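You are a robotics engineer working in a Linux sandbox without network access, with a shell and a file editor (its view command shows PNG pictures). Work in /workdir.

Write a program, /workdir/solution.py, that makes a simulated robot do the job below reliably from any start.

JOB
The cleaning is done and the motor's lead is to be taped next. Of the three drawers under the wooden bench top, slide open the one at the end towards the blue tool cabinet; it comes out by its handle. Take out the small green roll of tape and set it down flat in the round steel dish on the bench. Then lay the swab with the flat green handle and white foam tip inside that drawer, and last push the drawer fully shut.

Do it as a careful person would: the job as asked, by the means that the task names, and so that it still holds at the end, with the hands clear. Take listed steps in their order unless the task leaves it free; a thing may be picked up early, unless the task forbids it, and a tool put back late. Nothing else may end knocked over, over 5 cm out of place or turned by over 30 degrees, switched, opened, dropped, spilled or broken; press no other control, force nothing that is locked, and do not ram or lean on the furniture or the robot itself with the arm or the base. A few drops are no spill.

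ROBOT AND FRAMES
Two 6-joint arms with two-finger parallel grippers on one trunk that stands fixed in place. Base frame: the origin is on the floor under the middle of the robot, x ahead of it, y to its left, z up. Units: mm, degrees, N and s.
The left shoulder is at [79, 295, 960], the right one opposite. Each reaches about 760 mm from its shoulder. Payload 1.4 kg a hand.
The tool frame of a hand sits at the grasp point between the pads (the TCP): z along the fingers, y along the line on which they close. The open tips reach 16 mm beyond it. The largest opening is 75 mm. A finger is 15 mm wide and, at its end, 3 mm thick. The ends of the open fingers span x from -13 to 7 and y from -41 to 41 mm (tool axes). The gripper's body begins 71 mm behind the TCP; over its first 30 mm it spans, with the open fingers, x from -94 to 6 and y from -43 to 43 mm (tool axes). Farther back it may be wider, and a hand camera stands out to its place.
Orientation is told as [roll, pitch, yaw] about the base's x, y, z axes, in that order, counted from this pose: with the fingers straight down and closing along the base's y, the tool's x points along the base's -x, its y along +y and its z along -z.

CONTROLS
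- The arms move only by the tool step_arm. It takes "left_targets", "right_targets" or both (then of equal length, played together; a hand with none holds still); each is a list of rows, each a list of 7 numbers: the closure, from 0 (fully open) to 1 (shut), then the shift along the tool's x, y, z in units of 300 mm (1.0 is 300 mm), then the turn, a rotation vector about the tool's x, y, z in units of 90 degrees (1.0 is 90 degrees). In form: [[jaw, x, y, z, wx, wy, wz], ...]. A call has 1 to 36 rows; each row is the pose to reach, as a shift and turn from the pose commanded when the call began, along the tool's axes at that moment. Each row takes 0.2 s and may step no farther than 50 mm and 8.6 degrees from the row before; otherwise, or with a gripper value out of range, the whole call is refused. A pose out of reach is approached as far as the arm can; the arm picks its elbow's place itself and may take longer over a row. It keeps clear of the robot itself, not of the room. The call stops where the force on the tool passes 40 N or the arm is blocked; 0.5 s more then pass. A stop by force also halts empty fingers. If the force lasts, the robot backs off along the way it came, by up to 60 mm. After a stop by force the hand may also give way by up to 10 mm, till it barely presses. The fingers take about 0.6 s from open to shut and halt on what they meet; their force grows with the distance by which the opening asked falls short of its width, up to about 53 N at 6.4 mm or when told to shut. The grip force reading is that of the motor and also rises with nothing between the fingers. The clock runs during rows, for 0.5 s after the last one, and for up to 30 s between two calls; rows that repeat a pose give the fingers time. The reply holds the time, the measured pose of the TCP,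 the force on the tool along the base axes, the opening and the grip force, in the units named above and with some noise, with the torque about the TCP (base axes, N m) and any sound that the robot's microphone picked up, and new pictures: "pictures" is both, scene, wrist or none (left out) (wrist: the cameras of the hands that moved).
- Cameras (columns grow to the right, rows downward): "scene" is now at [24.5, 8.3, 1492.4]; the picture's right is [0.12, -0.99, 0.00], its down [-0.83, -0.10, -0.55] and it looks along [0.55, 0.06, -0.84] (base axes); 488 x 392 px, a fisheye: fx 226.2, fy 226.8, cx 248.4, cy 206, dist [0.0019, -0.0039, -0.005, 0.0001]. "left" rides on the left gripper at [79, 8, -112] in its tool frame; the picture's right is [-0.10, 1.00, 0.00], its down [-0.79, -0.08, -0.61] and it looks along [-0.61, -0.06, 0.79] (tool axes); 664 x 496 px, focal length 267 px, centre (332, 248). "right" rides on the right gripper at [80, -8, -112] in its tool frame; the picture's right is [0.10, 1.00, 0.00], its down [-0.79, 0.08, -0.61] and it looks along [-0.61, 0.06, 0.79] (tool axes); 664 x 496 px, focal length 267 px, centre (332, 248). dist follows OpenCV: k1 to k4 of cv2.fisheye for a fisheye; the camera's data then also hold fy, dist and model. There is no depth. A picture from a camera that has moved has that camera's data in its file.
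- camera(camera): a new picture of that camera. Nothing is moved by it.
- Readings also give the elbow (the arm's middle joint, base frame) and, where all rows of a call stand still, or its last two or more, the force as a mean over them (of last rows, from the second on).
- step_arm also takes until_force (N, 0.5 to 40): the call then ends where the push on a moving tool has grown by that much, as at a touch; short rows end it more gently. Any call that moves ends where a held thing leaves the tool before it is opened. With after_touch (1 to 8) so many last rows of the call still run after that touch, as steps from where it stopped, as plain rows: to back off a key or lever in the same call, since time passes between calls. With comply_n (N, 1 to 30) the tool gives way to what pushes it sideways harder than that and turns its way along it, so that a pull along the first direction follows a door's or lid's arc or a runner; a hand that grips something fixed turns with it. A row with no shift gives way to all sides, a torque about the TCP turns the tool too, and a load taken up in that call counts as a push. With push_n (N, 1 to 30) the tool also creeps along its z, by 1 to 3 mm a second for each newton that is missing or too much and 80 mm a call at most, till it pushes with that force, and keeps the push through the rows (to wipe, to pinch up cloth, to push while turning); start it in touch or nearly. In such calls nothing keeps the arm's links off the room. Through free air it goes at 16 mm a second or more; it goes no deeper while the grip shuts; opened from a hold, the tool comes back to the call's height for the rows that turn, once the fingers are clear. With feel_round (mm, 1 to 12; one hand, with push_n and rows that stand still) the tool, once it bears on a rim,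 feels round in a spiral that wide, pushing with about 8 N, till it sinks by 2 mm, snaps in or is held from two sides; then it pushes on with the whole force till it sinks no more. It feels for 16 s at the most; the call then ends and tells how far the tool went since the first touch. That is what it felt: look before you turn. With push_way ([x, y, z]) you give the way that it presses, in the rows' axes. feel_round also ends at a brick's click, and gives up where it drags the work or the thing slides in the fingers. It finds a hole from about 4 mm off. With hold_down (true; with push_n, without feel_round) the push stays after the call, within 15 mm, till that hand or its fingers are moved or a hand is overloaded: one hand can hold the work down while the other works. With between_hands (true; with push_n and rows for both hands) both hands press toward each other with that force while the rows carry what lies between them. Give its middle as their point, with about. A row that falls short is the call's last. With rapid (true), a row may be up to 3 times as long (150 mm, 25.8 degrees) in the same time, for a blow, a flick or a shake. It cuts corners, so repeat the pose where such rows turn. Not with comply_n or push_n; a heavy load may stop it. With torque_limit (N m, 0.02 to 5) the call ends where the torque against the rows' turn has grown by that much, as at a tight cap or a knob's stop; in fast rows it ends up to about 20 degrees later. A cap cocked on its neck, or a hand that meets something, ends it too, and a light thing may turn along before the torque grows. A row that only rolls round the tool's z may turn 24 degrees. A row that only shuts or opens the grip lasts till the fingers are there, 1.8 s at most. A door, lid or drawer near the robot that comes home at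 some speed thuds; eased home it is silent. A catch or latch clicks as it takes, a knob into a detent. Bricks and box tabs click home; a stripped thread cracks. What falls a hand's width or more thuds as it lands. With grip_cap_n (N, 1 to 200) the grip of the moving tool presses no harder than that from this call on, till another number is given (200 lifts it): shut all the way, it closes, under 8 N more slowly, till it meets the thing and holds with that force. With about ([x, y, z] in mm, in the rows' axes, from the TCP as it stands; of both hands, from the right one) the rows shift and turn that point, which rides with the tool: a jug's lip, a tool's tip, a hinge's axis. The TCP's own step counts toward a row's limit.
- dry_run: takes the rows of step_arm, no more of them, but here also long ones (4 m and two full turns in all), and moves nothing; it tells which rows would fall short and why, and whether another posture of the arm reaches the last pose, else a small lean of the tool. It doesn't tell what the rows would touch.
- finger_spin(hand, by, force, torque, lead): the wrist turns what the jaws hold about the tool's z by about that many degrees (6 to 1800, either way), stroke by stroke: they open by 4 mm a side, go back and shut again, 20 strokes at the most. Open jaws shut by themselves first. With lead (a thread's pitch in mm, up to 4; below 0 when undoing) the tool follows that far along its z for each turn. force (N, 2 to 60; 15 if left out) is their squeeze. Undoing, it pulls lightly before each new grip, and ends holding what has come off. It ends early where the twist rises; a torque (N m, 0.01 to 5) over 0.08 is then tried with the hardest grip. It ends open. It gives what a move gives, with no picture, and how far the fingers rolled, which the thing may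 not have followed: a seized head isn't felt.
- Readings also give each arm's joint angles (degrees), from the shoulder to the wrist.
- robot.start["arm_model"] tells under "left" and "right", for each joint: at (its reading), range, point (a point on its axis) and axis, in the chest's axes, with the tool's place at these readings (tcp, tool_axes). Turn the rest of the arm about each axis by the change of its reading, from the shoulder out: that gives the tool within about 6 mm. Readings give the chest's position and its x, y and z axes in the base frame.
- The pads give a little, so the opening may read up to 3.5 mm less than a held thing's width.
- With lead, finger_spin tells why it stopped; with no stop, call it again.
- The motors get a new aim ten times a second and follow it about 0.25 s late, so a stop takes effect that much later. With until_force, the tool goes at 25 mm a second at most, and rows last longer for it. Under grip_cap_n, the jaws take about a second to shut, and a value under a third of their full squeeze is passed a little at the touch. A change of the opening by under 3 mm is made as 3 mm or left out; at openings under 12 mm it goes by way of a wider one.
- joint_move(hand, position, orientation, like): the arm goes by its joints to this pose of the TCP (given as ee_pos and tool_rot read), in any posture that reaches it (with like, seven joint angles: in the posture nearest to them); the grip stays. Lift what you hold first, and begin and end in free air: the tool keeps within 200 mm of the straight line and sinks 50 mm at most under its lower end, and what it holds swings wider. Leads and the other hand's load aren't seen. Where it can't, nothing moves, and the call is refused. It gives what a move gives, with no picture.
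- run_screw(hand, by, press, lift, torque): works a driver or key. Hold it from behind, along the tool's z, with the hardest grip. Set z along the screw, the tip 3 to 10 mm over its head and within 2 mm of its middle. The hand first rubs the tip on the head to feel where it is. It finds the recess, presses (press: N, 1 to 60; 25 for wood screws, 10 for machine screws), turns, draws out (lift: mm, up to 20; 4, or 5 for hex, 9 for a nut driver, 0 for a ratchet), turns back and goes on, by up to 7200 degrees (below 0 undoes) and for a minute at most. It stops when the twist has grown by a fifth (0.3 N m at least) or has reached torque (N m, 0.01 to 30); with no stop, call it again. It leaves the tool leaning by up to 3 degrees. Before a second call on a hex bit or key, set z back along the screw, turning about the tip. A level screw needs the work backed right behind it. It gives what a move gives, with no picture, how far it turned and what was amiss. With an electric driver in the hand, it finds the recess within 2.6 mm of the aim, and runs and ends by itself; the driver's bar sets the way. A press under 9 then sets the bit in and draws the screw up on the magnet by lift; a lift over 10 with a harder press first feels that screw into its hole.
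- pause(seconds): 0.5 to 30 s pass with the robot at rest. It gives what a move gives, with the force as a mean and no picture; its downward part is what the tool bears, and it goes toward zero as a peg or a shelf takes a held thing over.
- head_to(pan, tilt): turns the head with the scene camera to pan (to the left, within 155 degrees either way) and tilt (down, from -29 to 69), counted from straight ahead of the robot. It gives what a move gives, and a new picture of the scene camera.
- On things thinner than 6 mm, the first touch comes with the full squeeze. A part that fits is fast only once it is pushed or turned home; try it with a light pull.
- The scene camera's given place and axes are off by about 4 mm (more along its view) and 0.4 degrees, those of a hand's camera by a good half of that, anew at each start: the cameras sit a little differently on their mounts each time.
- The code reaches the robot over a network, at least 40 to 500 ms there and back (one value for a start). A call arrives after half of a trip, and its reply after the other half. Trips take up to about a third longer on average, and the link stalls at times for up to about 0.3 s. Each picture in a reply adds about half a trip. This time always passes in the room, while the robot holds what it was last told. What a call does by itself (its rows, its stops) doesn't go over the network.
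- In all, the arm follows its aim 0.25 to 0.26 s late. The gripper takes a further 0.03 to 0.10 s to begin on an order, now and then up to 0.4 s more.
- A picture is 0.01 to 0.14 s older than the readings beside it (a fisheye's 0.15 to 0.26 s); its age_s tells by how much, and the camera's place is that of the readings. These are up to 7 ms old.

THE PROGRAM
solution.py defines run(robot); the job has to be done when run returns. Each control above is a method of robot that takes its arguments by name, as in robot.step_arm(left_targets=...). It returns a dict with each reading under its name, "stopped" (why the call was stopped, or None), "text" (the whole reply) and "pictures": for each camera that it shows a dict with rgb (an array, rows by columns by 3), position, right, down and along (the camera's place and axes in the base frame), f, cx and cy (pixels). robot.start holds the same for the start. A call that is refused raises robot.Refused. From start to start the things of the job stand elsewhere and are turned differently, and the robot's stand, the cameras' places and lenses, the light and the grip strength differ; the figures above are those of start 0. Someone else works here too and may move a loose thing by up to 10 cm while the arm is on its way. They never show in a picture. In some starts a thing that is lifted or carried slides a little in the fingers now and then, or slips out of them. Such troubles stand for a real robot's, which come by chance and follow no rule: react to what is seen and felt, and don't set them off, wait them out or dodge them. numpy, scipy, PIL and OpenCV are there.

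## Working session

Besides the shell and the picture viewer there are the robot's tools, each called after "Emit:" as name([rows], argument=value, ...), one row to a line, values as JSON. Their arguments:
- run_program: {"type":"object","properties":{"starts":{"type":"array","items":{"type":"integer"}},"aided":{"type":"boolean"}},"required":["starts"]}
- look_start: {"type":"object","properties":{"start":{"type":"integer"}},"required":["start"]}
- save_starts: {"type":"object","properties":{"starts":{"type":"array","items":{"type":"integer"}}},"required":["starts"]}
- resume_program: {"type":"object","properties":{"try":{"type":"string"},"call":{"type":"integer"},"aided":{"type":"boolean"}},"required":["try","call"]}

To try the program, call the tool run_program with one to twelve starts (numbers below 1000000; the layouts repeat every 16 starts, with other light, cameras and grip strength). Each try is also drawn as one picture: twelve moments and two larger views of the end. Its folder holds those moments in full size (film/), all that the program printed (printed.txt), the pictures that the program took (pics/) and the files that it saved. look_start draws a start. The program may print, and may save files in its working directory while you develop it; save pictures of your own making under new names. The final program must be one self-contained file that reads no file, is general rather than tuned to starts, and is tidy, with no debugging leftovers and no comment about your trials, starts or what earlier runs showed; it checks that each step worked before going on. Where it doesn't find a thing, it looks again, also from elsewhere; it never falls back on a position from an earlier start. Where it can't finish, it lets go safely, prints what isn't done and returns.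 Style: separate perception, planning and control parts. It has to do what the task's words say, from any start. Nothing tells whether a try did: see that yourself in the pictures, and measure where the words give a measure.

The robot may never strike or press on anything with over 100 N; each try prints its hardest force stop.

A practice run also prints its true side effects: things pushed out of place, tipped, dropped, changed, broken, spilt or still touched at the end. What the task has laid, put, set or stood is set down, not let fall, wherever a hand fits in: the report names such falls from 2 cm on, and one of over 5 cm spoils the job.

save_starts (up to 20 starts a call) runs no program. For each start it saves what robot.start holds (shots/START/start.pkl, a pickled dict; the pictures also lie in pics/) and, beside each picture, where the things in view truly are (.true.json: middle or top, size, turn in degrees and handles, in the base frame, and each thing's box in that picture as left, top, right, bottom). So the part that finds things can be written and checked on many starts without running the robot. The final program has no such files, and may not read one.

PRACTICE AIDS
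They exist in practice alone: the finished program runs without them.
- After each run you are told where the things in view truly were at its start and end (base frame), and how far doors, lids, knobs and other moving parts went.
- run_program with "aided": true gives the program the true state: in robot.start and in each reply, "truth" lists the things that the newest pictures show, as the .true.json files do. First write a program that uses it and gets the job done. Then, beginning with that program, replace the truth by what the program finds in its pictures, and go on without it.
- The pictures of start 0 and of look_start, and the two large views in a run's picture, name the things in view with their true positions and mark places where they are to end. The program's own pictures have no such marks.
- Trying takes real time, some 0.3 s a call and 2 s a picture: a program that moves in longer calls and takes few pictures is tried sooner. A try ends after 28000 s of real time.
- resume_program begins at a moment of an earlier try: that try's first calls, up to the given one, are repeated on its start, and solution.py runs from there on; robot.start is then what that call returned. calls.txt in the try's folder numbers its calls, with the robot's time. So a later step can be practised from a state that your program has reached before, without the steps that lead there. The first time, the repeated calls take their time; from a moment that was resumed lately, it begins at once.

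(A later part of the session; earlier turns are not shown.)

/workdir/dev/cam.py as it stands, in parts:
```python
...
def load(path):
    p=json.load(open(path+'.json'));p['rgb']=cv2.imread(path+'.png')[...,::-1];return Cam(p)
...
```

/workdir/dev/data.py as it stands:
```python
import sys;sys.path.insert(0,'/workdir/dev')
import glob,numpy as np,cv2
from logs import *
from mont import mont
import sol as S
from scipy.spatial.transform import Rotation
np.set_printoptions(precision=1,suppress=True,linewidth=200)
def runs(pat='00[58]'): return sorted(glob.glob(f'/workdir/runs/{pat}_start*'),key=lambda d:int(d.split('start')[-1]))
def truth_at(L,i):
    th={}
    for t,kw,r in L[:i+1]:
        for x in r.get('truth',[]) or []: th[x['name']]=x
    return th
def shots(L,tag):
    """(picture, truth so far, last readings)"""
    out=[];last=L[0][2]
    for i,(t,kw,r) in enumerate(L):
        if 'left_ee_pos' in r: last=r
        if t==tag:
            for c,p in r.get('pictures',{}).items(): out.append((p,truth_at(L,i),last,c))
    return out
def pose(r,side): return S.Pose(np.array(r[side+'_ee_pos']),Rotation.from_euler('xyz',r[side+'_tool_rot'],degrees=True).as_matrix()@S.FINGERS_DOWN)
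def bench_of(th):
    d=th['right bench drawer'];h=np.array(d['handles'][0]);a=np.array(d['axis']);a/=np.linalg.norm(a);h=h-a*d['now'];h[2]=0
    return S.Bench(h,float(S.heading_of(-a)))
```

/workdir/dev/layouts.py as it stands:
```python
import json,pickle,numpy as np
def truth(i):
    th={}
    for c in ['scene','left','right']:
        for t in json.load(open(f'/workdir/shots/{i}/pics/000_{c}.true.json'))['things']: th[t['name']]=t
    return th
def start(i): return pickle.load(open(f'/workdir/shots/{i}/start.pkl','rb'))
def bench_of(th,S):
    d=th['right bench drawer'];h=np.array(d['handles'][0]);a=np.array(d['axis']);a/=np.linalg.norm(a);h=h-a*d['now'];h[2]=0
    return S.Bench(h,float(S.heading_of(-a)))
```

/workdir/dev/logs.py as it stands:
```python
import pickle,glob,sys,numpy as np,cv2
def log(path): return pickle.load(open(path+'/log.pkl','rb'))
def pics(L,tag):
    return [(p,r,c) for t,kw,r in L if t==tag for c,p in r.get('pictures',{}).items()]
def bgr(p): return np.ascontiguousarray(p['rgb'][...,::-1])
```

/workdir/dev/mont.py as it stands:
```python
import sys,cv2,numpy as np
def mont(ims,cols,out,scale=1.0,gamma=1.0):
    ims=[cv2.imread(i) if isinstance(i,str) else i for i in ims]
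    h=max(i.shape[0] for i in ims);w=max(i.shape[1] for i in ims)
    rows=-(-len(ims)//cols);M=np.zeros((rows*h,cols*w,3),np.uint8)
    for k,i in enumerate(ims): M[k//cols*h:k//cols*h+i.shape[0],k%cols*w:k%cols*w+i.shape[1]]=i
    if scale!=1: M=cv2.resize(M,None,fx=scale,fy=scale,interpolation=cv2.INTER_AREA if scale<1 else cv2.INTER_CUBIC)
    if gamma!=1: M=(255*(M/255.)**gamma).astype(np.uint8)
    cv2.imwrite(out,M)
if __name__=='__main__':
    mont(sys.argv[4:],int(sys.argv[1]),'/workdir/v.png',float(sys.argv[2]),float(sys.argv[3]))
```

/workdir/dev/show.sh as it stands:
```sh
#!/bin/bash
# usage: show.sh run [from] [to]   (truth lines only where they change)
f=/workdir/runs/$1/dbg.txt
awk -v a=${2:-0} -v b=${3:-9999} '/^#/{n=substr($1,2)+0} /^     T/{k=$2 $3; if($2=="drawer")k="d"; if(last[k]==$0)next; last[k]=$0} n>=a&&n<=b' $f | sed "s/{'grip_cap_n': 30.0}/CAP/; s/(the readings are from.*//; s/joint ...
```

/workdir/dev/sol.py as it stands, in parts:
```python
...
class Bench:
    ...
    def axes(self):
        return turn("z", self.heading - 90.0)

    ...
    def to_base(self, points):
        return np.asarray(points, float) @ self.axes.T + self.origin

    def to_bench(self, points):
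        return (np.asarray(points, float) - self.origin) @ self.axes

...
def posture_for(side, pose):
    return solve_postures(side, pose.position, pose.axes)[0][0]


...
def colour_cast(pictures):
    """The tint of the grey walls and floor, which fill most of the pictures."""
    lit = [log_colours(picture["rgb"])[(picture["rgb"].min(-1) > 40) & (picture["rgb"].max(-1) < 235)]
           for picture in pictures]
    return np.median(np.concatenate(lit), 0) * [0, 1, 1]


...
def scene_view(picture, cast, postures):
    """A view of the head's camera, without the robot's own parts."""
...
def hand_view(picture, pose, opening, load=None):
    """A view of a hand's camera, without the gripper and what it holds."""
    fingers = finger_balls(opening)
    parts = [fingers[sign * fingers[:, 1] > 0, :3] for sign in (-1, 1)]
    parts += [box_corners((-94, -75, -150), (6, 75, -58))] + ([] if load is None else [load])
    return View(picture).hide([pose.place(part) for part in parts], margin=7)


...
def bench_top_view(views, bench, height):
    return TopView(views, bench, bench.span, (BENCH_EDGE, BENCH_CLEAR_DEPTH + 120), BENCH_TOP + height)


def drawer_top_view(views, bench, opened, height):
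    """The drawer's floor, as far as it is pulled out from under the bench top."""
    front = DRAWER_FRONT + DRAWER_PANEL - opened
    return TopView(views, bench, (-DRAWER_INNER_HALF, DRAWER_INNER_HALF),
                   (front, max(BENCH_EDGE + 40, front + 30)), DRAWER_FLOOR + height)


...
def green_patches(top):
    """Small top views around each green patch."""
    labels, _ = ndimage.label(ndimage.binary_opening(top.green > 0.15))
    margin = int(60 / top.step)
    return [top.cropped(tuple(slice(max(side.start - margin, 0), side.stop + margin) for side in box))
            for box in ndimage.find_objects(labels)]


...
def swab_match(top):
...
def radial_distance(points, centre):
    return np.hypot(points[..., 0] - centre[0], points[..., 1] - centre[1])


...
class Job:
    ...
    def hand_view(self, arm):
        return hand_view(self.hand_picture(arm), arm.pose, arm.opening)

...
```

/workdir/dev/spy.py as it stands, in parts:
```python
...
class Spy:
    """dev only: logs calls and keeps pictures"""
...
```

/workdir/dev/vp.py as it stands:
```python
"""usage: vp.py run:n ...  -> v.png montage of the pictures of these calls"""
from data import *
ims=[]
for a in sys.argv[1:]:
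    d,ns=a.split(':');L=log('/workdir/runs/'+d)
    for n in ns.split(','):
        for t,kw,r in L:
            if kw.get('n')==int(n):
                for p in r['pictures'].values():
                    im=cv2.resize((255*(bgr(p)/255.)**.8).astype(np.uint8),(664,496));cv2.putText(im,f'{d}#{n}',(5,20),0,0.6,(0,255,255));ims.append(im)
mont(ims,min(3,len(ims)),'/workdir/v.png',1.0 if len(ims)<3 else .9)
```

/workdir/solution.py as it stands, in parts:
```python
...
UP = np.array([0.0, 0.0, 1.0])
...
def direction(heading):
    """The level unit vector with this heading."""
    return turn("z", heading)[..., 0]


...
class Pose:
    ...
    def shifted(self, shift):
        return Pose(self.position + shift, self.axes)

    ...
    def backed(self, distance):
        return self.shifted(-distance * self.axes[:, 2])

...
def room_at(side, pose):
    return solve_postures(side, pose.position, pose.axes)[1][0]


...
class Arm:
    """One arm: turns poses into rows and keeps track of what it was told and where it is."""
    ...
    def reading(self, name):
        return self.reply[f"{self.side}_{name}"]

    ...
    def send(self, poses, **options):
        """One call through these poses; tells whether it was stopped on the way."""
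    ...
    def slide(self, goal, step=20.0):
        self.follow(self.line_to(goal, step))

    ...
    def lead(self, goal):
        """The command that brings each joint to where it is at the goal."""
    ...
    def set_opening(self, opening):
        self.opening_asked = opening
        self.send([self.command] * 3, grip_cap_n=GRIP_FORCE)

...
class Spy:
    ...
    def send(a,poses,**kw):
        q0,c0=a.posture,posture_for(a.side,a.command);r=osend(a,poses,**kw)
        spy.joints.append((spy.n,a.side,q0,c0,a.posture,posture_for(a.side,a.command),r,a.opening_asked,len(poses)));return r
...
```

```bash
cd /workdir && python dev/vp.py 014_start57:124,125,129,136 && for s in 50 51 52 53 54 56; do echo "== $s"; dev/show.sh 014_start$s | grep -v "T swab" | grep -B2 -A1 -E "until_force': (14|18|22)" | cut -c1-150 | tail -9;  dev/show.sh 014_start$s | grep SHUT; done
```

```text
== 50
#92 t=234.8 l n=1 p=[506.6 49.0 701.5] F=[-4.6 3.6 4.3] o=9.4 g=34.4   
     T drawer 54.5
#93 t=239.9 l n=32 p=[545.2 10.3 702.3] F=[1.9 -0.6 -1.6] o=9.4 g=33.9 {'until_force': 14.0} stopped in row 22 (left hand): the force on the tool chan
     T drawer 0.0
#94 t=241.7 l n=14 p=[545.5 10.2 702.4] F=[4.4 -0.2 -3.8] o=9.4 g=33.9 {'until_force': 18.0} stopped in row 5 (left hand): the force on the tool chang
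     T drawer 0.2
SHUT 1.49
== 51
#97 t=234.9 r n=3 p=[544.1 -16.4 707.1] F=[-8.6 -4.5 7.6] o=8.8 g=31.3   
     T drawer 56.2
#98 t=239.1 r n=32 p=[578.1 16.4 708.7] F=[5.7 2.1 -2.8] o=8.8 g=31.4 {'until_force': 14.0} stopped in row 18 (right hand): the force on the tool chan
     T drawer 8.2
#99 t=241.2 r n=14 p=[583.7 22.9 708.7] F=[3.2 1.5 -1.3] o=8.8 g=30.9 {'until_force': 18.0} stopped in row 7 (right hand): the force on the tool chang
     T drawer 0.1
#100 t=243.1 r n=14 p=[583.5 23.1 708.6] F=[6.1 1.6 -2.3] o=8.8 g=30.7 {'until_force': 22.0} stopped in row 6 (right hand): the force on the tool chan
     T drawer 0.5
SHUT 0.0
== 52
#104 t=295.5 l n=3 p=[588.3 80.3 704.1] F=[-10.1 4.6 4.8] o=9.8 g=31.0   
     T drawer 53.3
#105 t=300.8 l n=32 p=[626.0 117.9 704.6] F=[0.3 -0.6 -0.2] o=9.5 g=30.4 {'until_force': 14.0} stopped in row 21 (left hand): the force on the tool ch
     T drawer 0.0
#106 t=303.1 l n=14 p=[626.0 117.9 704.6] F=[-0.5 -0.2 -0.1] o=9.5 g=31.1 {'until_force': 18.0} stopped in row 7 (left hand): the force on the tool ch
#107 t=304.8 l n=3 p=[625.9 117.8 704.6] F=[0.3 -0.9 -0.3] o=43.7 g=0.0 CAP  
SHUT 1.48
== 53
#92 t=247.1 l n=3 p=[416.2 124.4 713.1] F=[-2.3 2.8 11.4] o=8.6 g=27.2   
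     T drawer 54.3
#93 t=252.8 l n=32 p=[451.9 84.0 718.2] F=[0.9 -0.2 -1.0] o=8.6 g=26.8 {'until_force': 14.0} stopped in row 24 (left hand): the force on the tool chan
     T drawer 0.4
#94 t=254.8 l n=14 p=[451.9 83.5 718.2] F=[0.5 -0.1 0.1] o=8.6 g=26.5 {'until_force': 18.0} stopped in row 6 (left hand): the force on the tool change
     T drawer 0.0
SHUT 0.0
== 54
#96 t=245.6 l n=3 p=[501.7 376.8 705.5] F=[-0.5 -4.0 2.5] o=9.2 g=37.8   
     T drawer 53.0
#97 t=251.5 l n=32 p=[501.5 430.6 706.4] F=[-1.1 -0.8 0.0] o=9.0 g=37.6 {'until_force': 14.0} stopped in row 25 (left hand): the force on the tool cha
     T drawer 0.0
#98 t=254.7 l n=14 p=[501.6 430.8 706.1] F=[-1.5 -1.9 1.8] o=9.0 g=37.8 {'until_force': 18.0} stopped in row 11 (left hand): the force on the tool cha
#99 t=256.4 l n=3 p=[501.7 431.1 704.2] F=[-1.8 -0.3 0.8] o=44.0 g=0.1 CAP  
SHUT 0.0
== 56
#143 t=333.9 l n=3 p=[505.8 -22.0 699.3] F=[-7.3 5.6 5.8] o=9.9 g=31.5   
     T drawer 57.7
#144 t=338.7 l n=29 p=[546.8 -62.6 701.3] F=[10.6 -4.3 -0.9] o=9.9 g=31.4 {'until_force': 14.0} stopped in row 21 (left hand): the force on the tool c
     T drawer 0.7
#145 t=340.1 l n=15 p=[546.7 -63.5 701.1] F=[1.6 -0.4 0.5] o=9.9 g=31.4 {'until_force': 18.0} stopped in row 4 (left hand): the force on the tool chan
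     T drawer 0.0
SHUT 0.0
```

View /workdir/v.png

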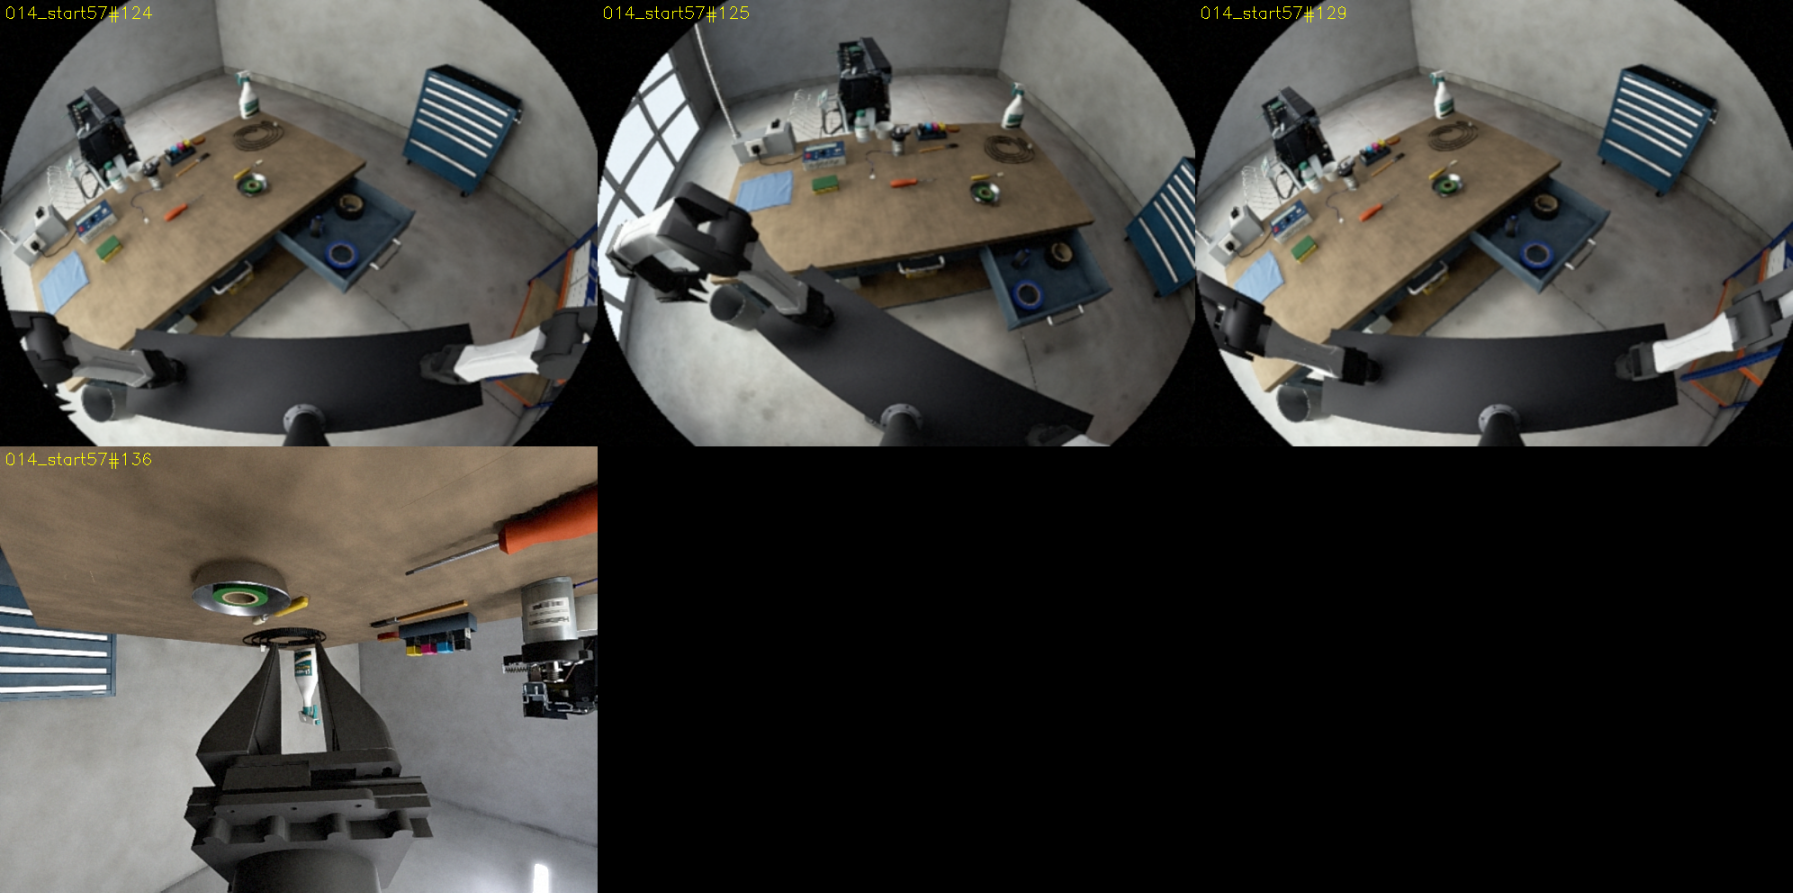

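```bash
cd /workdir && cat dev/data.py dev/p2.py dev/p3.py dev/p5.py dev/sim.py; ls shots | wc -l
```

```text
import sys;sys.path.insert(0,'/workdir/dev')
import glob,numpy as np,cv2
from logs import *
from mont import mont
import sol as S
from scipy.spatial.transform import Rotation
np.set_printoptions(precision=1,suppress=True,linewidth=200)
def runs(pat='00[58]'): return sorted(glob.glob(f'/workdir/runs/{pat}_start*'),key=lambda d:int(d.split('start')[-1]))
def truth_at(L,i):
    th={}
    for t,kw,r in L[:i+1]:
        for x in r.get('truth',[]) or []: th[x['name']]=x
    return th
def shots(L,tag):
    """(picture, truth so far, last readings)"""
    out=[];last=L[0][2]
    for i,(t,kw,r) in enumerate(L):
        if 'left_ee_pos' in r: last=r
        if t==tag:
            for c,p in r.get('pictures',{}).items(): out.append((p,truth_at(L,i),last,c))
    return out
def pose(r,side): return S.Pose(np.array(r[side+'_ee_pos']),Rotation.from_euler('xyz',r[side+'_tool_rot'],degrees=True).as_matrix()@S.FINGERS_DOWN)
def bench_of(th):
    d=th['right bench drawer'];h=np.array(d['handles'][0]);a=np.array(d['axis']);a/=np.linalg.norm(a);h=h-a*d['now'];h[2]=0
    return S.Bench(h,float(S.heading_of(-a)))
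from data import *
import time,sys
which=sys.argv[1];W,H=(240,640) if which in("handle","at") else (440,440);ims=[]
def draw(p,view,outline,P,G):
    im=(255*(bgr(p)/255.)**.7).astype(np.uint8);im[~np.isfinite(view.colours[...,0])]//=2
    px=view.project(P.place(outline(view,P)[0]));c=px.mean(0)
    im=cv2.resize(im,None,fx=2,fy=2)
    for x in px: cv2.circle(im,tuple(np.int32(x*2+1)),1,(0,0,255),-1)
    M=np.float32([[1,0,-c[0]*2+W/2],[0,1,-c[1]*2+H/2]]);return cv2.warpAffine(im,M,(W,H))
for d in runs():
    L=log(d);tag={'handle':'handle_pre','at':'handle_at','tape':'view insulating tape','dish':'view steel parts dish','swab':'view foam swab'}[which]
    sh=shots(L,tag)
    if not sh: continue
    p,th,r,side=sh[0];T=pose(r,side);view=S.hand_view(p,T,r[side+'_opening']);b=bench_of(th);sp=(0,)
    if which in('handle','at'): G=S.Pose(b.handle(0),b.axes);o=S.handle_outline;sp=(-6,-3,0,3,6)
    if which=='tape': G=S.Pose(np.array(th['insulating tape']['centre']),np.eye(3));o=S.tape_outline
    if which=='dish': G=S.Pose(np.array(th['steel parts dish']['centre'])*[1,1,0]+[0,0,800],np.eye(3));o=S.dish_outline
    if which=='swab':
        R=S.turn('z',th['foam swab']['yaw']);G=S.Pose(np.array(th['foam swab']['centre'])*[1,1,0]+[0,0,804]-14*R[:,0],R);o=S.swab_outline;sp=(-8,-4,0,4,8)
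    t0=time.time();P,q=S.fit_outline(view,o,G,spins=sp);t1=time.time()
    rng=np.random.default_rng(0);sc=[S.fit_outline(view,o,G.shifted(rng.normal(size=3)*[10,10,5]),spins=sp)[0].position-P.position for _ in range(4)]
    print(d[-2:],side[0],'tilt',round(np.degrees(np.arccos(-T.axes[2,2]))),'r',round(S.radial_distance(T.position,S.SHOULDER[side])),f'q {q:.2f}','d',P.position-G.position,'tool',(P.position-G.position)@T.axes,'rot',S.rotation_vector(P.axes@G.axes.T)@T.axes,'scatter',np.abs(np.array(sc)@T.axes).max(0),f'{t1-t0:.1f}s')
    ims.append(draw(p,view,o,P,G))
mont(ims,2200//W,'/workdir/v.png',0.7)
"""dish looks with the tape in hand: estimate of dish relative to tape vs truth"""
from data import *
import re,pickle,os
def cases(pats=('010','012')):
    out=[]
    for pat in pats:
      for d in runs(pat):
        if not os.path.exists(d+'/log.pkl'): continue
        L=log(d);txt=open(d+'/dbg.txt').read().split('\n');n=0;marks={};loc=None;k=0
        for l in txt:
            if l.startswith('#'): n=int(l.split()[0][1:])
            if l.startswith('LOCATED tape'): loc=np.array([float(x) for x in re.findall(r'-?\d+\.\d*',l.split('[')[2])]);k=0
            if l.startswith('PUT'): k=0
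            if l.startswith('DISH'): marks[n]=(loc,k);k+=1
        last=None
        for i,(t,kw,r) in enumerate(L):
            if 'left_ee_pos' in r: last=r
            if kw.get('n') in marks:
                side=kw['camera'];th=truth_at(L,i)
                out.append(dict(name=f"{d.split('/')[-1]}#{kw['n']}",pic=r['pictures'][side],tool=pose(last,side),opening=last[side+'_opening'],side=side,
                    dish=np.array(th['steel parts dish']['centre'])*[1,1,0]+[0,0,800],tape=np.array(th['insulating tape']['centre']),ttilt=th['insulating tape'].get('tilt'),loc=marks[kw['n']][0],k=marks[kw['n']][1]))
    return out
if __name__=='__main__':
    C=cases();pickle.dump(C,open('/tmp/dish.pkl','wb'));print(len(C))
from data import *
import pickle,time
C=[c for c in pickle.load(open('/tmp/looks.pkl','rb')) if c['kind']=='handle'];ims=[]
for c in C:
    T=c['tool'];p=c['pic'];b=bench_of(c['th']);G=S.Pose(b.handle(c['th']['right bench drawer']['now']),b.axes)
    view=S.hand_view(p,T,c['opening']);t0=time.time()
    P,q=S.fit_outline(view,S.handle_outline,G,spins=(-6,-3,0,3,6));t1=time.time()
    rng=np.random.default_rng(0);sc=[S.fit_outline(view,S.handle_outline,S.Pose(G.position+rng.normal(size=3)*[10,10,3],S.turn('z',rng.normal()*1)@G.axes),spins=(-6,-3,0,3,6)) for _ in range(4)]
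    print(c['name'][9:],c['side'][0],f'q {q:.2f}','d',(P.position-G.position)@b.axes,'rot',S.rotation_vector(P.axes@G.axes.T)@b.axes,'scatter',np.abs(np.array([s[0].position-P.position for s in sc])@b.axes).max(0),f'minq {min(s[1] for s in sc):.2f} {t1-t0:.1f}s',c['said'][6:])
    im=(255*(bgr(p)/255.)**.7).astype(np.uint8);im[~np.isfinite(view.colours[...,0])]//=2
    im=cv2.resize(im,None,fx=2,fy=2);px=view.project(P.place(S.handle_outline(view,P)[0]));cc=px.mean(0)
    for x in px: cv2.circle(im,tuple(np.int32(x*2+1)),1,(0,0,255),-1)
    im=cv2.warpAffine(im,np.float32([[1,0,-cc[0]*2+110],[0,1,-cc[1]*2+270]]),(220,540));cv2.putText(im,c['name'][9:],(5,15),0,0.5,(0,255,255));ims.append(im)
mont(ims,8,'/workdir/v.png',0.9)
from data import *
from layouts import truth
from dataclasses import replace
import time,pickle
def fake(b,us,vs,z,discs,height):
    top=S.TopView([],b,us,vs,z);m=np.zeros(top.u.shape,bool)
    for c,r in discs: m|=S.radial_distance(top.points,c)<r
    return S.Clutter(top,m,height)
def tape_uv():
    out={}
    for d in runs():
        L=log(d);th=truth_at(L,len(L))
        if 'insulating tape' in th:
            b=bench_of(th);out[int(d.split('start')[-1])%16]=b.to_bench(th['insulating tape']['centre'])+[0,th['right bench drawer']['now'],0]
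    return out
try: UV=pickle.load(open('/workdir/dev/uv.pkl','rb'))
except Exception: UV=tape_uv();pickle.dump(UV,open('/workdir/dev/uv.pkl','wb'))
def desc(st):
    q,room=S.solve_postures(st.side,st.tool.position,st.tool.axes)
    return f"{st.side[0]} t{st.tilt:.0f} r{S.radial_distance(st.place,S.SHOULDER[st.side]):.0f} z{st.tool.position[2]:.0f} roll{q[0,5]:.0f} room{room[0]:.0f} hov{st.hover[2]:.0f}"
def worlds(b,opened,dish,other):
    cb=fake(b,b.span,(20,560),805,[(b.to_base([u,313,0]),14) for u in range(-440,-320,10)]+[(b.to_base([100,500,0]),115)]+other,832)
    cd=fake(b,(-196,196),(54-opened,60),675,[(b.to_base([-102,138-opened,0]),60)],696)
    ce=fake(b,(-196,196),(54-opened,60),675,[(b.to_base([99,257-opened,0]),62),(b.to_base([-71,278-opened,0]),45)],730)
    return S.World(S.PARKED,b,opened,(cb,cd,ce),dish)
def trial(b,tape,dish,swab,oiler,travels=(310,290,270,250,230),verbose=True):
    g=S.plan_opening(S.World(S.PARKED,b));opened=g.travel-6;out=f"{g.side[0]}{g.travel}"
    for thing,P in ((S.TAPE,S.Pose(b.to_base(tape-[0,opened,0]),np.eye(3))),(S.SWAB,swab)):
        other=oiler+([(swab.place([x,0,0]),12) for x in range(-60,61,10)] if thing is S.TAPE else [])
        W=worlds(b,opened,dish,other);t0=time.time()
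        I=S.Itinerary(W,thing)
        out+=f"\n    {thing.name}:"
        for k in range(4):
            try: take=I.taking(P);put=I.setting(take.side,take.tilt)
            except S.Setback as e: out+=f" FAIL take {S.taking_stations(W,thing,P).cost.min():.0f} goal {I.ends[0][0].cost.min():.0f}";break
            T=S.taking_stations(W,thing,P)
            out+=f" [{desc(take)} > {desc(put)}] c{T.cheapest(I.costs_in_hand()[:,None])[0]:.0f}"
            if put.is_goal: break
            P=S.Pose(put.place,S.turn('z',S.heading_of(put.tool.axes[:,1])-90))
        out+=f" (g{I.ends[0][0].cost.min():.0f}) {time.time()-t0:.0f}s"
    return out
def layout(i):
    th=truth(i);b=bench_of(th);dish=np.array(th['steel parts dish']['centre'])*[1,1,0]+[0,0,800]
    sw=S.Pose(np.array(th['foam swab']['centre'])*[1,1,0]+[0,0,806],S.turn('z',th['foam swab']['yaw']))
    o=th.get('felt oiler');oil=[(np.array(o['centre'])+x*S.direction(o['yaw']),11) for x in range(-65,66,10)] if o else []
    return b,UV.get(i,np.array([140,110,677.])),dish,sw,oil
if __name__=='__main__':
    for i in map(int,sys.argv[1:]): print(i,trial(*layout(i)),flush=True)
16
```

```bash
cd /workdir && cat > dev/p8.py <<'EOF'
"""finder regression on all pictures of some runs: merit at the true place and best false merit"""
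from data import *
import os,pickle
def cases(pats):
    out=[]
    for pat in pats:
      for d in runs(pat):
        if not os.path.exists(d+'/log.pkl'): continue
        L=log(d);last={};first=[];cast=None
        thall=truth_at(L,len(L))
        if 'right bench drawer' not in thall: continue
        for i,(t,kw,r) in enumerate(L):
            if 'left_ee_pos' in r: last=r
            if t=='head_to':
                p=r['pictures']['scene']
                if len(first)<3: first.append(p);continue
                if cast is None: cast=S.colour_cast(first)
                th=truth_at(L,i)
                if 'right bench drawer' not in th: continue
                out.append(dict(name=f"{d.split('/')[-1]}#{kw['n']}",pic=p,cast=cast,post={s:S.posture_for(s,pose(last,s)) for s in S.SIDES},th=th,now={x['name'] for x in r['truth']}))
    return out
if __name__=='__main__':
    if len(sys.argv)>1: pickle.dump(cases(sys.argv[1:]),open('/tmp/heads.pkl','wb'))
    C=pickle.load(open('/tmp/heads.pkl','rb'));res={'tape':([],[]),'swab':([],[])}
    for c in C:
        view=S.scene_view(c['pic'],c['cast'],c['post']);th=c['th'];b=bench_of(th);op=th['right bench drawer']['now']
        for thing,name in ((S.TAPE,'insulating tape'),(S.SWAB,'foam swab')):
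            tops=[S.bench_top_view([view],b,thing.seen_at)]+([S.drawer_top_view([view],b,op,thing.seen_at)] if op>50 else [])
            ms=[thing.match(p) for top in tops for p in S.green_patches(top)];ms=[m for m in ms if m[1] is not None]
            T=np.array(th[name]['centre']) if name in th else np.ones(3)*1e4
            good=[m for m,P in ms if S.radial_distance(P.position,T)<30];bad=[(m,P) for m,P in ms if S.radial_distance(P.position,T)>=30]
            if name in c['now'] and (op>50 or thing is S.SWAB): res[thing.name][0].append((max(good,default=-1),c['name'],b.to_bench(T).round()))
            if bad: m,P=max(bad,key=lambda x:x[0]);res[thing.name][1].append((m,c['name'],b.to_bench(P.position).round()))
    for k,(g,f) in res.items():
        print(k,len(g),'true low:');[print('  ',round(x[0],2),x[1],x[2]) for x in sorted(g,key=lambda x:x[0])[:10]]
        print('  pct',np.percentile([x[0] for x in g],[10,25,50]).round(2).tolist(),' false high:');[print('  ',round(x[0],2),x[1],x[2]) for x in sorted(f,key=lambda x:-x[0])[:5]]
EOF
cd dev && time OMP_NUM_THREADS=1 python p8.py 012 013 014
```

```text
Still running in the background as job /tmp/bash_jobs.1000/227c489fd44a (pid 5501).
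```

```bash
cat /tmp/bash_jobs.1000/227c489fd44a/std*; ps aux --sort=-%cpu | head -4; free -m; ls -la /tmp/heads.pkl
```

```text
USER       PID %CPU %MEM    VSZ   RSS TTY      STAT START   TIME COMMAND
root      4406  0.7  0.0      0     0 ?        I    11:29   0:41 [kdamond.0]
               total        used        free      shared  buff/cache   available
Mem:            3984         506        3433          13         267        3478
Swap:              0           0           0
-rw-r--r-- 1 agent agent 98028064 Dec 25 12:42 /tmp/heads.pkl
```

```bash
cd /workdir && cat > dev/x4.py <<'EOF'

def run(robot):
    np.set_printoptions(precision=1,suppress=True,linewidth=220)
    spy=Spy(robot)
    arm=Arm(spy,'right');arm.opening_asked=0.0
    inward=direction(45.0)
    def t(): return spy.truth.get('right bench drawer',{}).get('now')
    print('room',room_at('right',arm.pose),room_at('right',arm.pose.shifted(60*inward)),arm.posture)
    for k in range(3):
        t0=arm.reply['time_s']
        arm.send([arm.command]*25,push_n=12.0,push_way=list(map(float,inward@arm.command.axes)))
        print(arm.reply['time_s']-t0,arm.pose.position,arm.reading('wrist_force'),t(),arm.posture,[l for l in arm.reply['text'].split('\n') if len(l.split(':')[0])>24])
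    arm.command=arm.pose
    arm.set_opening(44.0);print(arm.pose.position,t())
    arm.slide(arm.lead(arm.pose.backed(40).shifted(4*UP)),15);print(arm.pose.position,t())
EOF
cat src/*.py dev/spy.py dev/x4.py > solution.py
```

```text
(no output)
```

Emit:
resume_program(try="014_start55", call=133, aided=true)

```text
start 55: the program crashed; ended at 328 s after 1 calls; force stops 0; side effects: bench drawer3 is still touched; picture: runs/015_start55/film.png
truly, at the start (base frame, mm): right bench drawer middle [821.0, 183.0, 691.0], slid to 0.0 (shut 0.0, open 330.0); steel parts dish middle [693.0, 356.0, 813.0], turned 142.0 degrees; foam swab middle [574.0, 417.0, 806.0], turned -123.0 degrees
truly, at the end (base frame, mm): right bench drawer middle [819.0, 181.0, 691.0], slid to 2.5 (shut 0.0, open 330.0); insulating tape middle [697.0, 357.0, 813.0], turned 21.0 degrees; steel parts dish middle [694.0, 357.0, 813.0], turned 143.0 degrees; felt oiler middle [830.0, 341.0, 807.0], turned -42.0 degrees
truly, parts that move: right bench drawer slides from 0 (shut) to 330 (open) mm: 0 at the start, 0 to 312.9 on the way, 2.5 at the end; middle bench drawer slides from 0 (shut) to 330 (open) mm: 0 at the start, 0 to 0 on the way, 0 at the end; motor pulley turns from 0 (shut) to 360 (open) degrees: -0 at the start, -0 to -0 on the way, -0 at the end; left bench drawer slides from 0 (shut) to 330 (open) mm: 0 at the start, 0 to 0 on the way, 0 at the end
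room 33.7509257369168 -6.15279437718857 [ 28.1  83.2  64.1 -24.5  14.  -99.1]
Traceback (most recent call last):
  File "solution.py", line 2190, in run
    arm.send([arm.command]*25,push_n=12.0,push_way=list(map(float,inward@arm.command.axes)))
    ~~~~~~~~^^^^^^^^^^^^^^^^^^^^^^^^^^^^^^^^^^^^^^^^^^^^^^^^^^^^^^^^^^^^^^^^^^^^^^^^^^^^^^^^
  File "solution.py", line 1624, in send
    raise Setback(f"the {self.side} arm does not reach")
<run_path>.Setback: the right arm does not reach
```

```bash
cat /tmp/bash_jobs.1000/227c489fd44a/std*; cd /workdir; cat runs/015_start55/dbg.txt | cut -c1-900; python - <<'EOF'
import pickle,sys
sys.path.insert(0,'dev')
from data import *
L=log('/workdir/runs/014_start55')
for t,kw,r in L:
    if kw.get('n') in (129,130,133,134,157,180,200):
        s='left' if 'left_targets' in kw else 'right';P=pose(r,s);print(kw['n'],s,S.posture_for(s,P),S.room_at(s,P),P.axes[:,2],P.axes[:,0])
EOF
```

```text
real	18m31.978s
user	15m54.738s
sys	0m2.442s
tape 170 true low:
   -1 012_start35#59 [-213.  327.  813.]
   -1 012_start35#63 [-213.  327.  813.]
   -1 013_start42#47 [-202.  313.  893.]
   -1 013_start42#51 [-206.  318.  901.]
   -1 013_start42#55 [-204.  316.  898.]
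   -1 013_start42#59 [-211.  319.  902.]
   -1 013_start42#63 [-204.  317.  897.]
   -1 013_start42#67 [-203.  318.  900.]
   -1 013_start42#71 [-206.  328.  906.]
   -1 013_start42#75 [-214.  321.  905.]
  pct [0.49, 0.57, 0.62]  false high:
   0.57 014_start57#185 [-153.  236.  815.]
   0.57 012_start36#78 [-692.  354.  815.]
   0.57 012_start36#96 [-692.  355.  815.]
   0.56 014_start57#250 [-151.  236.  815.]
   0.56 012_start36#90 [-692.  355.  815.]
swab 134 true low:
   -1 014_start57#124 [-1023.   166.   806.]
   -1 014_start57#125 [-1023.   166.   806.]
   -1 014_start57#126 [-1023.   166.   806.]
   -1 014_start57#129 [-1023.   166.   806.]
   0.88 013_start49#104 [  43. -164.  674.]
   1.0 013_start43#118 [  28. -125.  674.]
   1.01 012_start37#84 [  66. -177.  674.]
   1.06 014_start53#81 [  71. -168.  674.]
   1.07 013_start44#85 [  37. -115.  674.]
   1.08 014_start54#82 [  58. -140.  674.]
  pct [1.21, 1.27, 1.31]  false high:
   0.8 014_start57#124 [-143.  251.  807.]
   0.79 014_start57#92 [-143.  251.  807.]
   0.76 013_start49#26 [184. 302. 807.]
   0.76 014_start57#81 [-142.  251.  807.]
   0.75 012_start40#49 [112. 302. 807.]
#1 t=327.5 r n=25 p=[675.9, 44.3, 648.5] F=[2.4, 0.0, 0.2] o=8.9 g=29.9 {'push_n': 12.0, 'push_way': [-0.0034906301489805464, -0.5254788165524376, 0.850799523304881]}  ['right hand out of reach, approached as far as the arm can: row 14 (row 14: the arm is stretched; short by 0.0 mm and 0.0 degrees)']
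     T drawer 2.5
     T steel parts dish [694.0, 357.0, 813.0] 143.0 0
     T foam swab [771.0, 301.0, 674.0] 118.0 1
129 right [  13.3   65.3  134.9  -76.3   27.4 -107.2] 17.648025409215876 [ 0.6  0.6 -0.5] [ 0.7 -0.7 -0. ]
130 right [  13.6   66.1  134.5  -75.5   26.6 -107. ] 18.024306372820774 [ 0.6  0.6 -0.5] [ 0.7 -0.7 -0. ]
133 right [ 28.1  83.2  64.  -24.4  14.1 -99.1] 33.733784743890425 [ 0.6  0.6 -0.5] [ 0.7 -0.7  0. ]
134 right [ 30.1 104.1  21.3   1.6  10.7 -98.2] 1.116202625572214 [ 0.6  0.6 -0.6] [ 0.7 -0.7  0. ]
157 left [ -29.9   93.4   57.   -42.5   42.2 -110.2] 11.678916546425512 [ 0.9  0.2 -0.2] [ 0.3 -1.   0.1]
180 right [ 28.8  96.5  39.5 -19.9  15.2 -97.2] 12.93509393464592 [ 0.6  0.6 -0.4] [ 0.7 -0.7 -0. ]
200 right [ 25.1  99.4  33.7 -19.5  -1.5  81.5] 7.772640007325947 [ 0.8  0.4 -0.4] [-0.5  0.9 -0.1]
```

```bash
cd /workdir && cat > dev/p9.py <<'EOF'
"""tape finder by where the tape lies"""
from data import *
import pickle,time,collections
C=pickle.load(open('/tmp/heads.pkl','rb'));res=collections.defaultdict(list);t0=time.time();seen=set()
for c in C:
    th=c['th'];b=bench_of(th);op=th['right bench drawer']['now'];name='insulating tape';thing=S.TAPE
    if name not in c['now'] or op<50: continue
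    T=np.array(th[name]['centre']);D=np.array(th['steel parts dish']['centre'])
    if T[2]>830: continue
    key=(c['name'].split('#')[0],tuple(T.round(-1)),tuple(np.round(c['pic']['along'],1)))
    if key in seen: continue
    seen.add(key)
    view=S.scene_view(c['pic'],c['cast'],c['post'])
    top=S.drawer_top_view([view],b,op,thing.seen_at) if T[2]<750 else S.bench_top_view([view],b,thing.seen_at)
    ms=[thing.match(p) for p in S.green_patches(top) if S.radial_distance(p.points,T).min()<10]
    good=[m for m,P in ms if S.radial_distance(P.position,T)<30]
    res['drawer' if T[2]<750 else 'dish' if S.radial_distance(T,D)<30 else 'bench'].append((round(float(max(good,default=-1)),2),c['name'][1:3]+c['name'][9:]))
for k,v in res.items(): v.sort();print(k,len(v),v[:8],'median',v[len(v)//2][0])
print(time.time()-t0)
EOF
cd dev && time OMP_NUM_THREADS=1 timeout 550 python p9.py
```

```text
drawer 28 [(0.65, '1349#26'), (0.71, '1454#26'), (0.72, '1457#23'), (0.73, '1455#27'), (0.75, '1237#23'), (0.76, '1239#25'), (0.77, '1236#40'), (0.78, '1341#26')] median 0.85
dish 33 [(-1.0, '1235#59'), (0.47, '1235#60'), (0.49, '1235#58'), (0.5, '1236#76'), (0.53, '1236#77'), (0.53, '1236#78'), (0.54, '1248#60'), (0.55, '1452#57')] median 0.62
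bench 6 [(0.87, '1457#50'), (0.88, '1240#49'), (0.89, '1341#52'), (0.93, '1456#52'), (0.98, '1343#53'), (0.98, '1347#58')] median 0.93
8.853724479675293
real	0m11.671s
user	0m9.151s
sys	0m0.586s
```

```bash
cd /workdir && cat > dev/p10.py <<'EOF'
from data import *
import pickle
C={c['name']:c for c in pickle.load(open('/tmp/heads.pkl','rb'))}
def show(view,b,op,label,near):
    for top in [S.bench_top_view([view],b,7.)]+[S.drawer_top_view([view],b,op,7.)]:
        for p in S.green_patches(top):
            if min(S.radial_distance(p.points,b.to_base(n)).min() for n in near)>5: continue
            m,P=S.swab_match(p)
            if m<0.3: continue
            near_=S.radial_distance(p.points,P.position)<20;g=near_&(p.green>0.15)
            print(label,round(m,2),b.to_bench(P.position).round(),'warm',np.percentile(p.warmth[g],[10,50,90]).round(2).tolist(),'green',np.percentile(p.green[g],[10,50,90]).round(2).tolist())
for n,near in (('013_start49#26',[184,302,0]),('012_start40#49',[112,302,0]),('013_start49#104',[43,-164,0]),('014_start57#81',[-143,251,0]),('013_start43#118',[28,-125,0])):
    c=C[n];th=c['th'];b=bench_of(th);show(S.scene_view(c['pic'],c['cast'],c['post']),b,th['right bench drawer']['now'],n,[near,b.to_bench(th['foam swab']['centre'])])
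L=log('/workdir/runs/014_start57');last=None
for i,(t,kw,r) in enumerate(L):
    if 'left_ee_pos' in r: last=r
    if kw.get('n')==136:
        th=truth_at(L,i);b=bench_of(th);print(th['felt oiler']['centre']);show(S.hand_view(r['pictures']['left'],pose(last,'left'),23.),b,305,'hand',[b.to_bench([927,179,0])])
EOF
cd dev && OMP_NUM_THREADS=1 python p10.py
```

```text
013_start49#26 1.28 [198. 124. 807.] warm [-0.15, -0.01, 0.21] green [0.18, 0.36, 0.44]
013_start49#26 0.76 [184. 302. 807.] warm [0.81, 1.02, 1.27] green [0.18, 0.27, 0.35]
012_start40#49 1.35 [111.  73. 807.] warm [-0.09, 0.09, 0.35] green [0.19, 0.4, 0.59]
012_start40#49 0.75 [112. 302. 807.] warm [0.86, 1.19, 1.32] green [0.17, 0.29, 0.36]
012_start40#49 0.65 [115. 305. 807.] warm [0.81, 1.02, 1.27] green [0.17, 0.25, 0.35]
013_start49#104 0.88 [  33. -164.  674.] warm [-0.25, -0.2, -0.18] green [0.16, 0.23, 0.26]
014_start57#81 1.31 [-345.  121.  807.] warm [-0.05, 0.07, 0.25] green [0.2, 0.37, 0.48]
014_start57#81 0.52 [-116.  310.  807.] warm [0.77, 1.03, 1.34] green [0.18, 0.27, 0.4]
014_start57#81 0.76 [-142.  251.  807.] warm [-0.1, 0.07, 0.34] green [0.25, 0.35, 0.42]
013_start43#118 1.0 [  17. -120.  674.] warm [-0.26, -0.23, -0.21] green [0.18, 0.26, 0.3]
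[836.0, 194.0, 807.0]
hand 1.09 [-21. 360. 807.] warm [0.88, 1.24, 1.47] green [0.22, 0.37, 0.48]
hand 0.95 [-40. 284. 807.] warm [-0.1, -0.02, 0.26] green [0.19, 0.38, 0.63]
```

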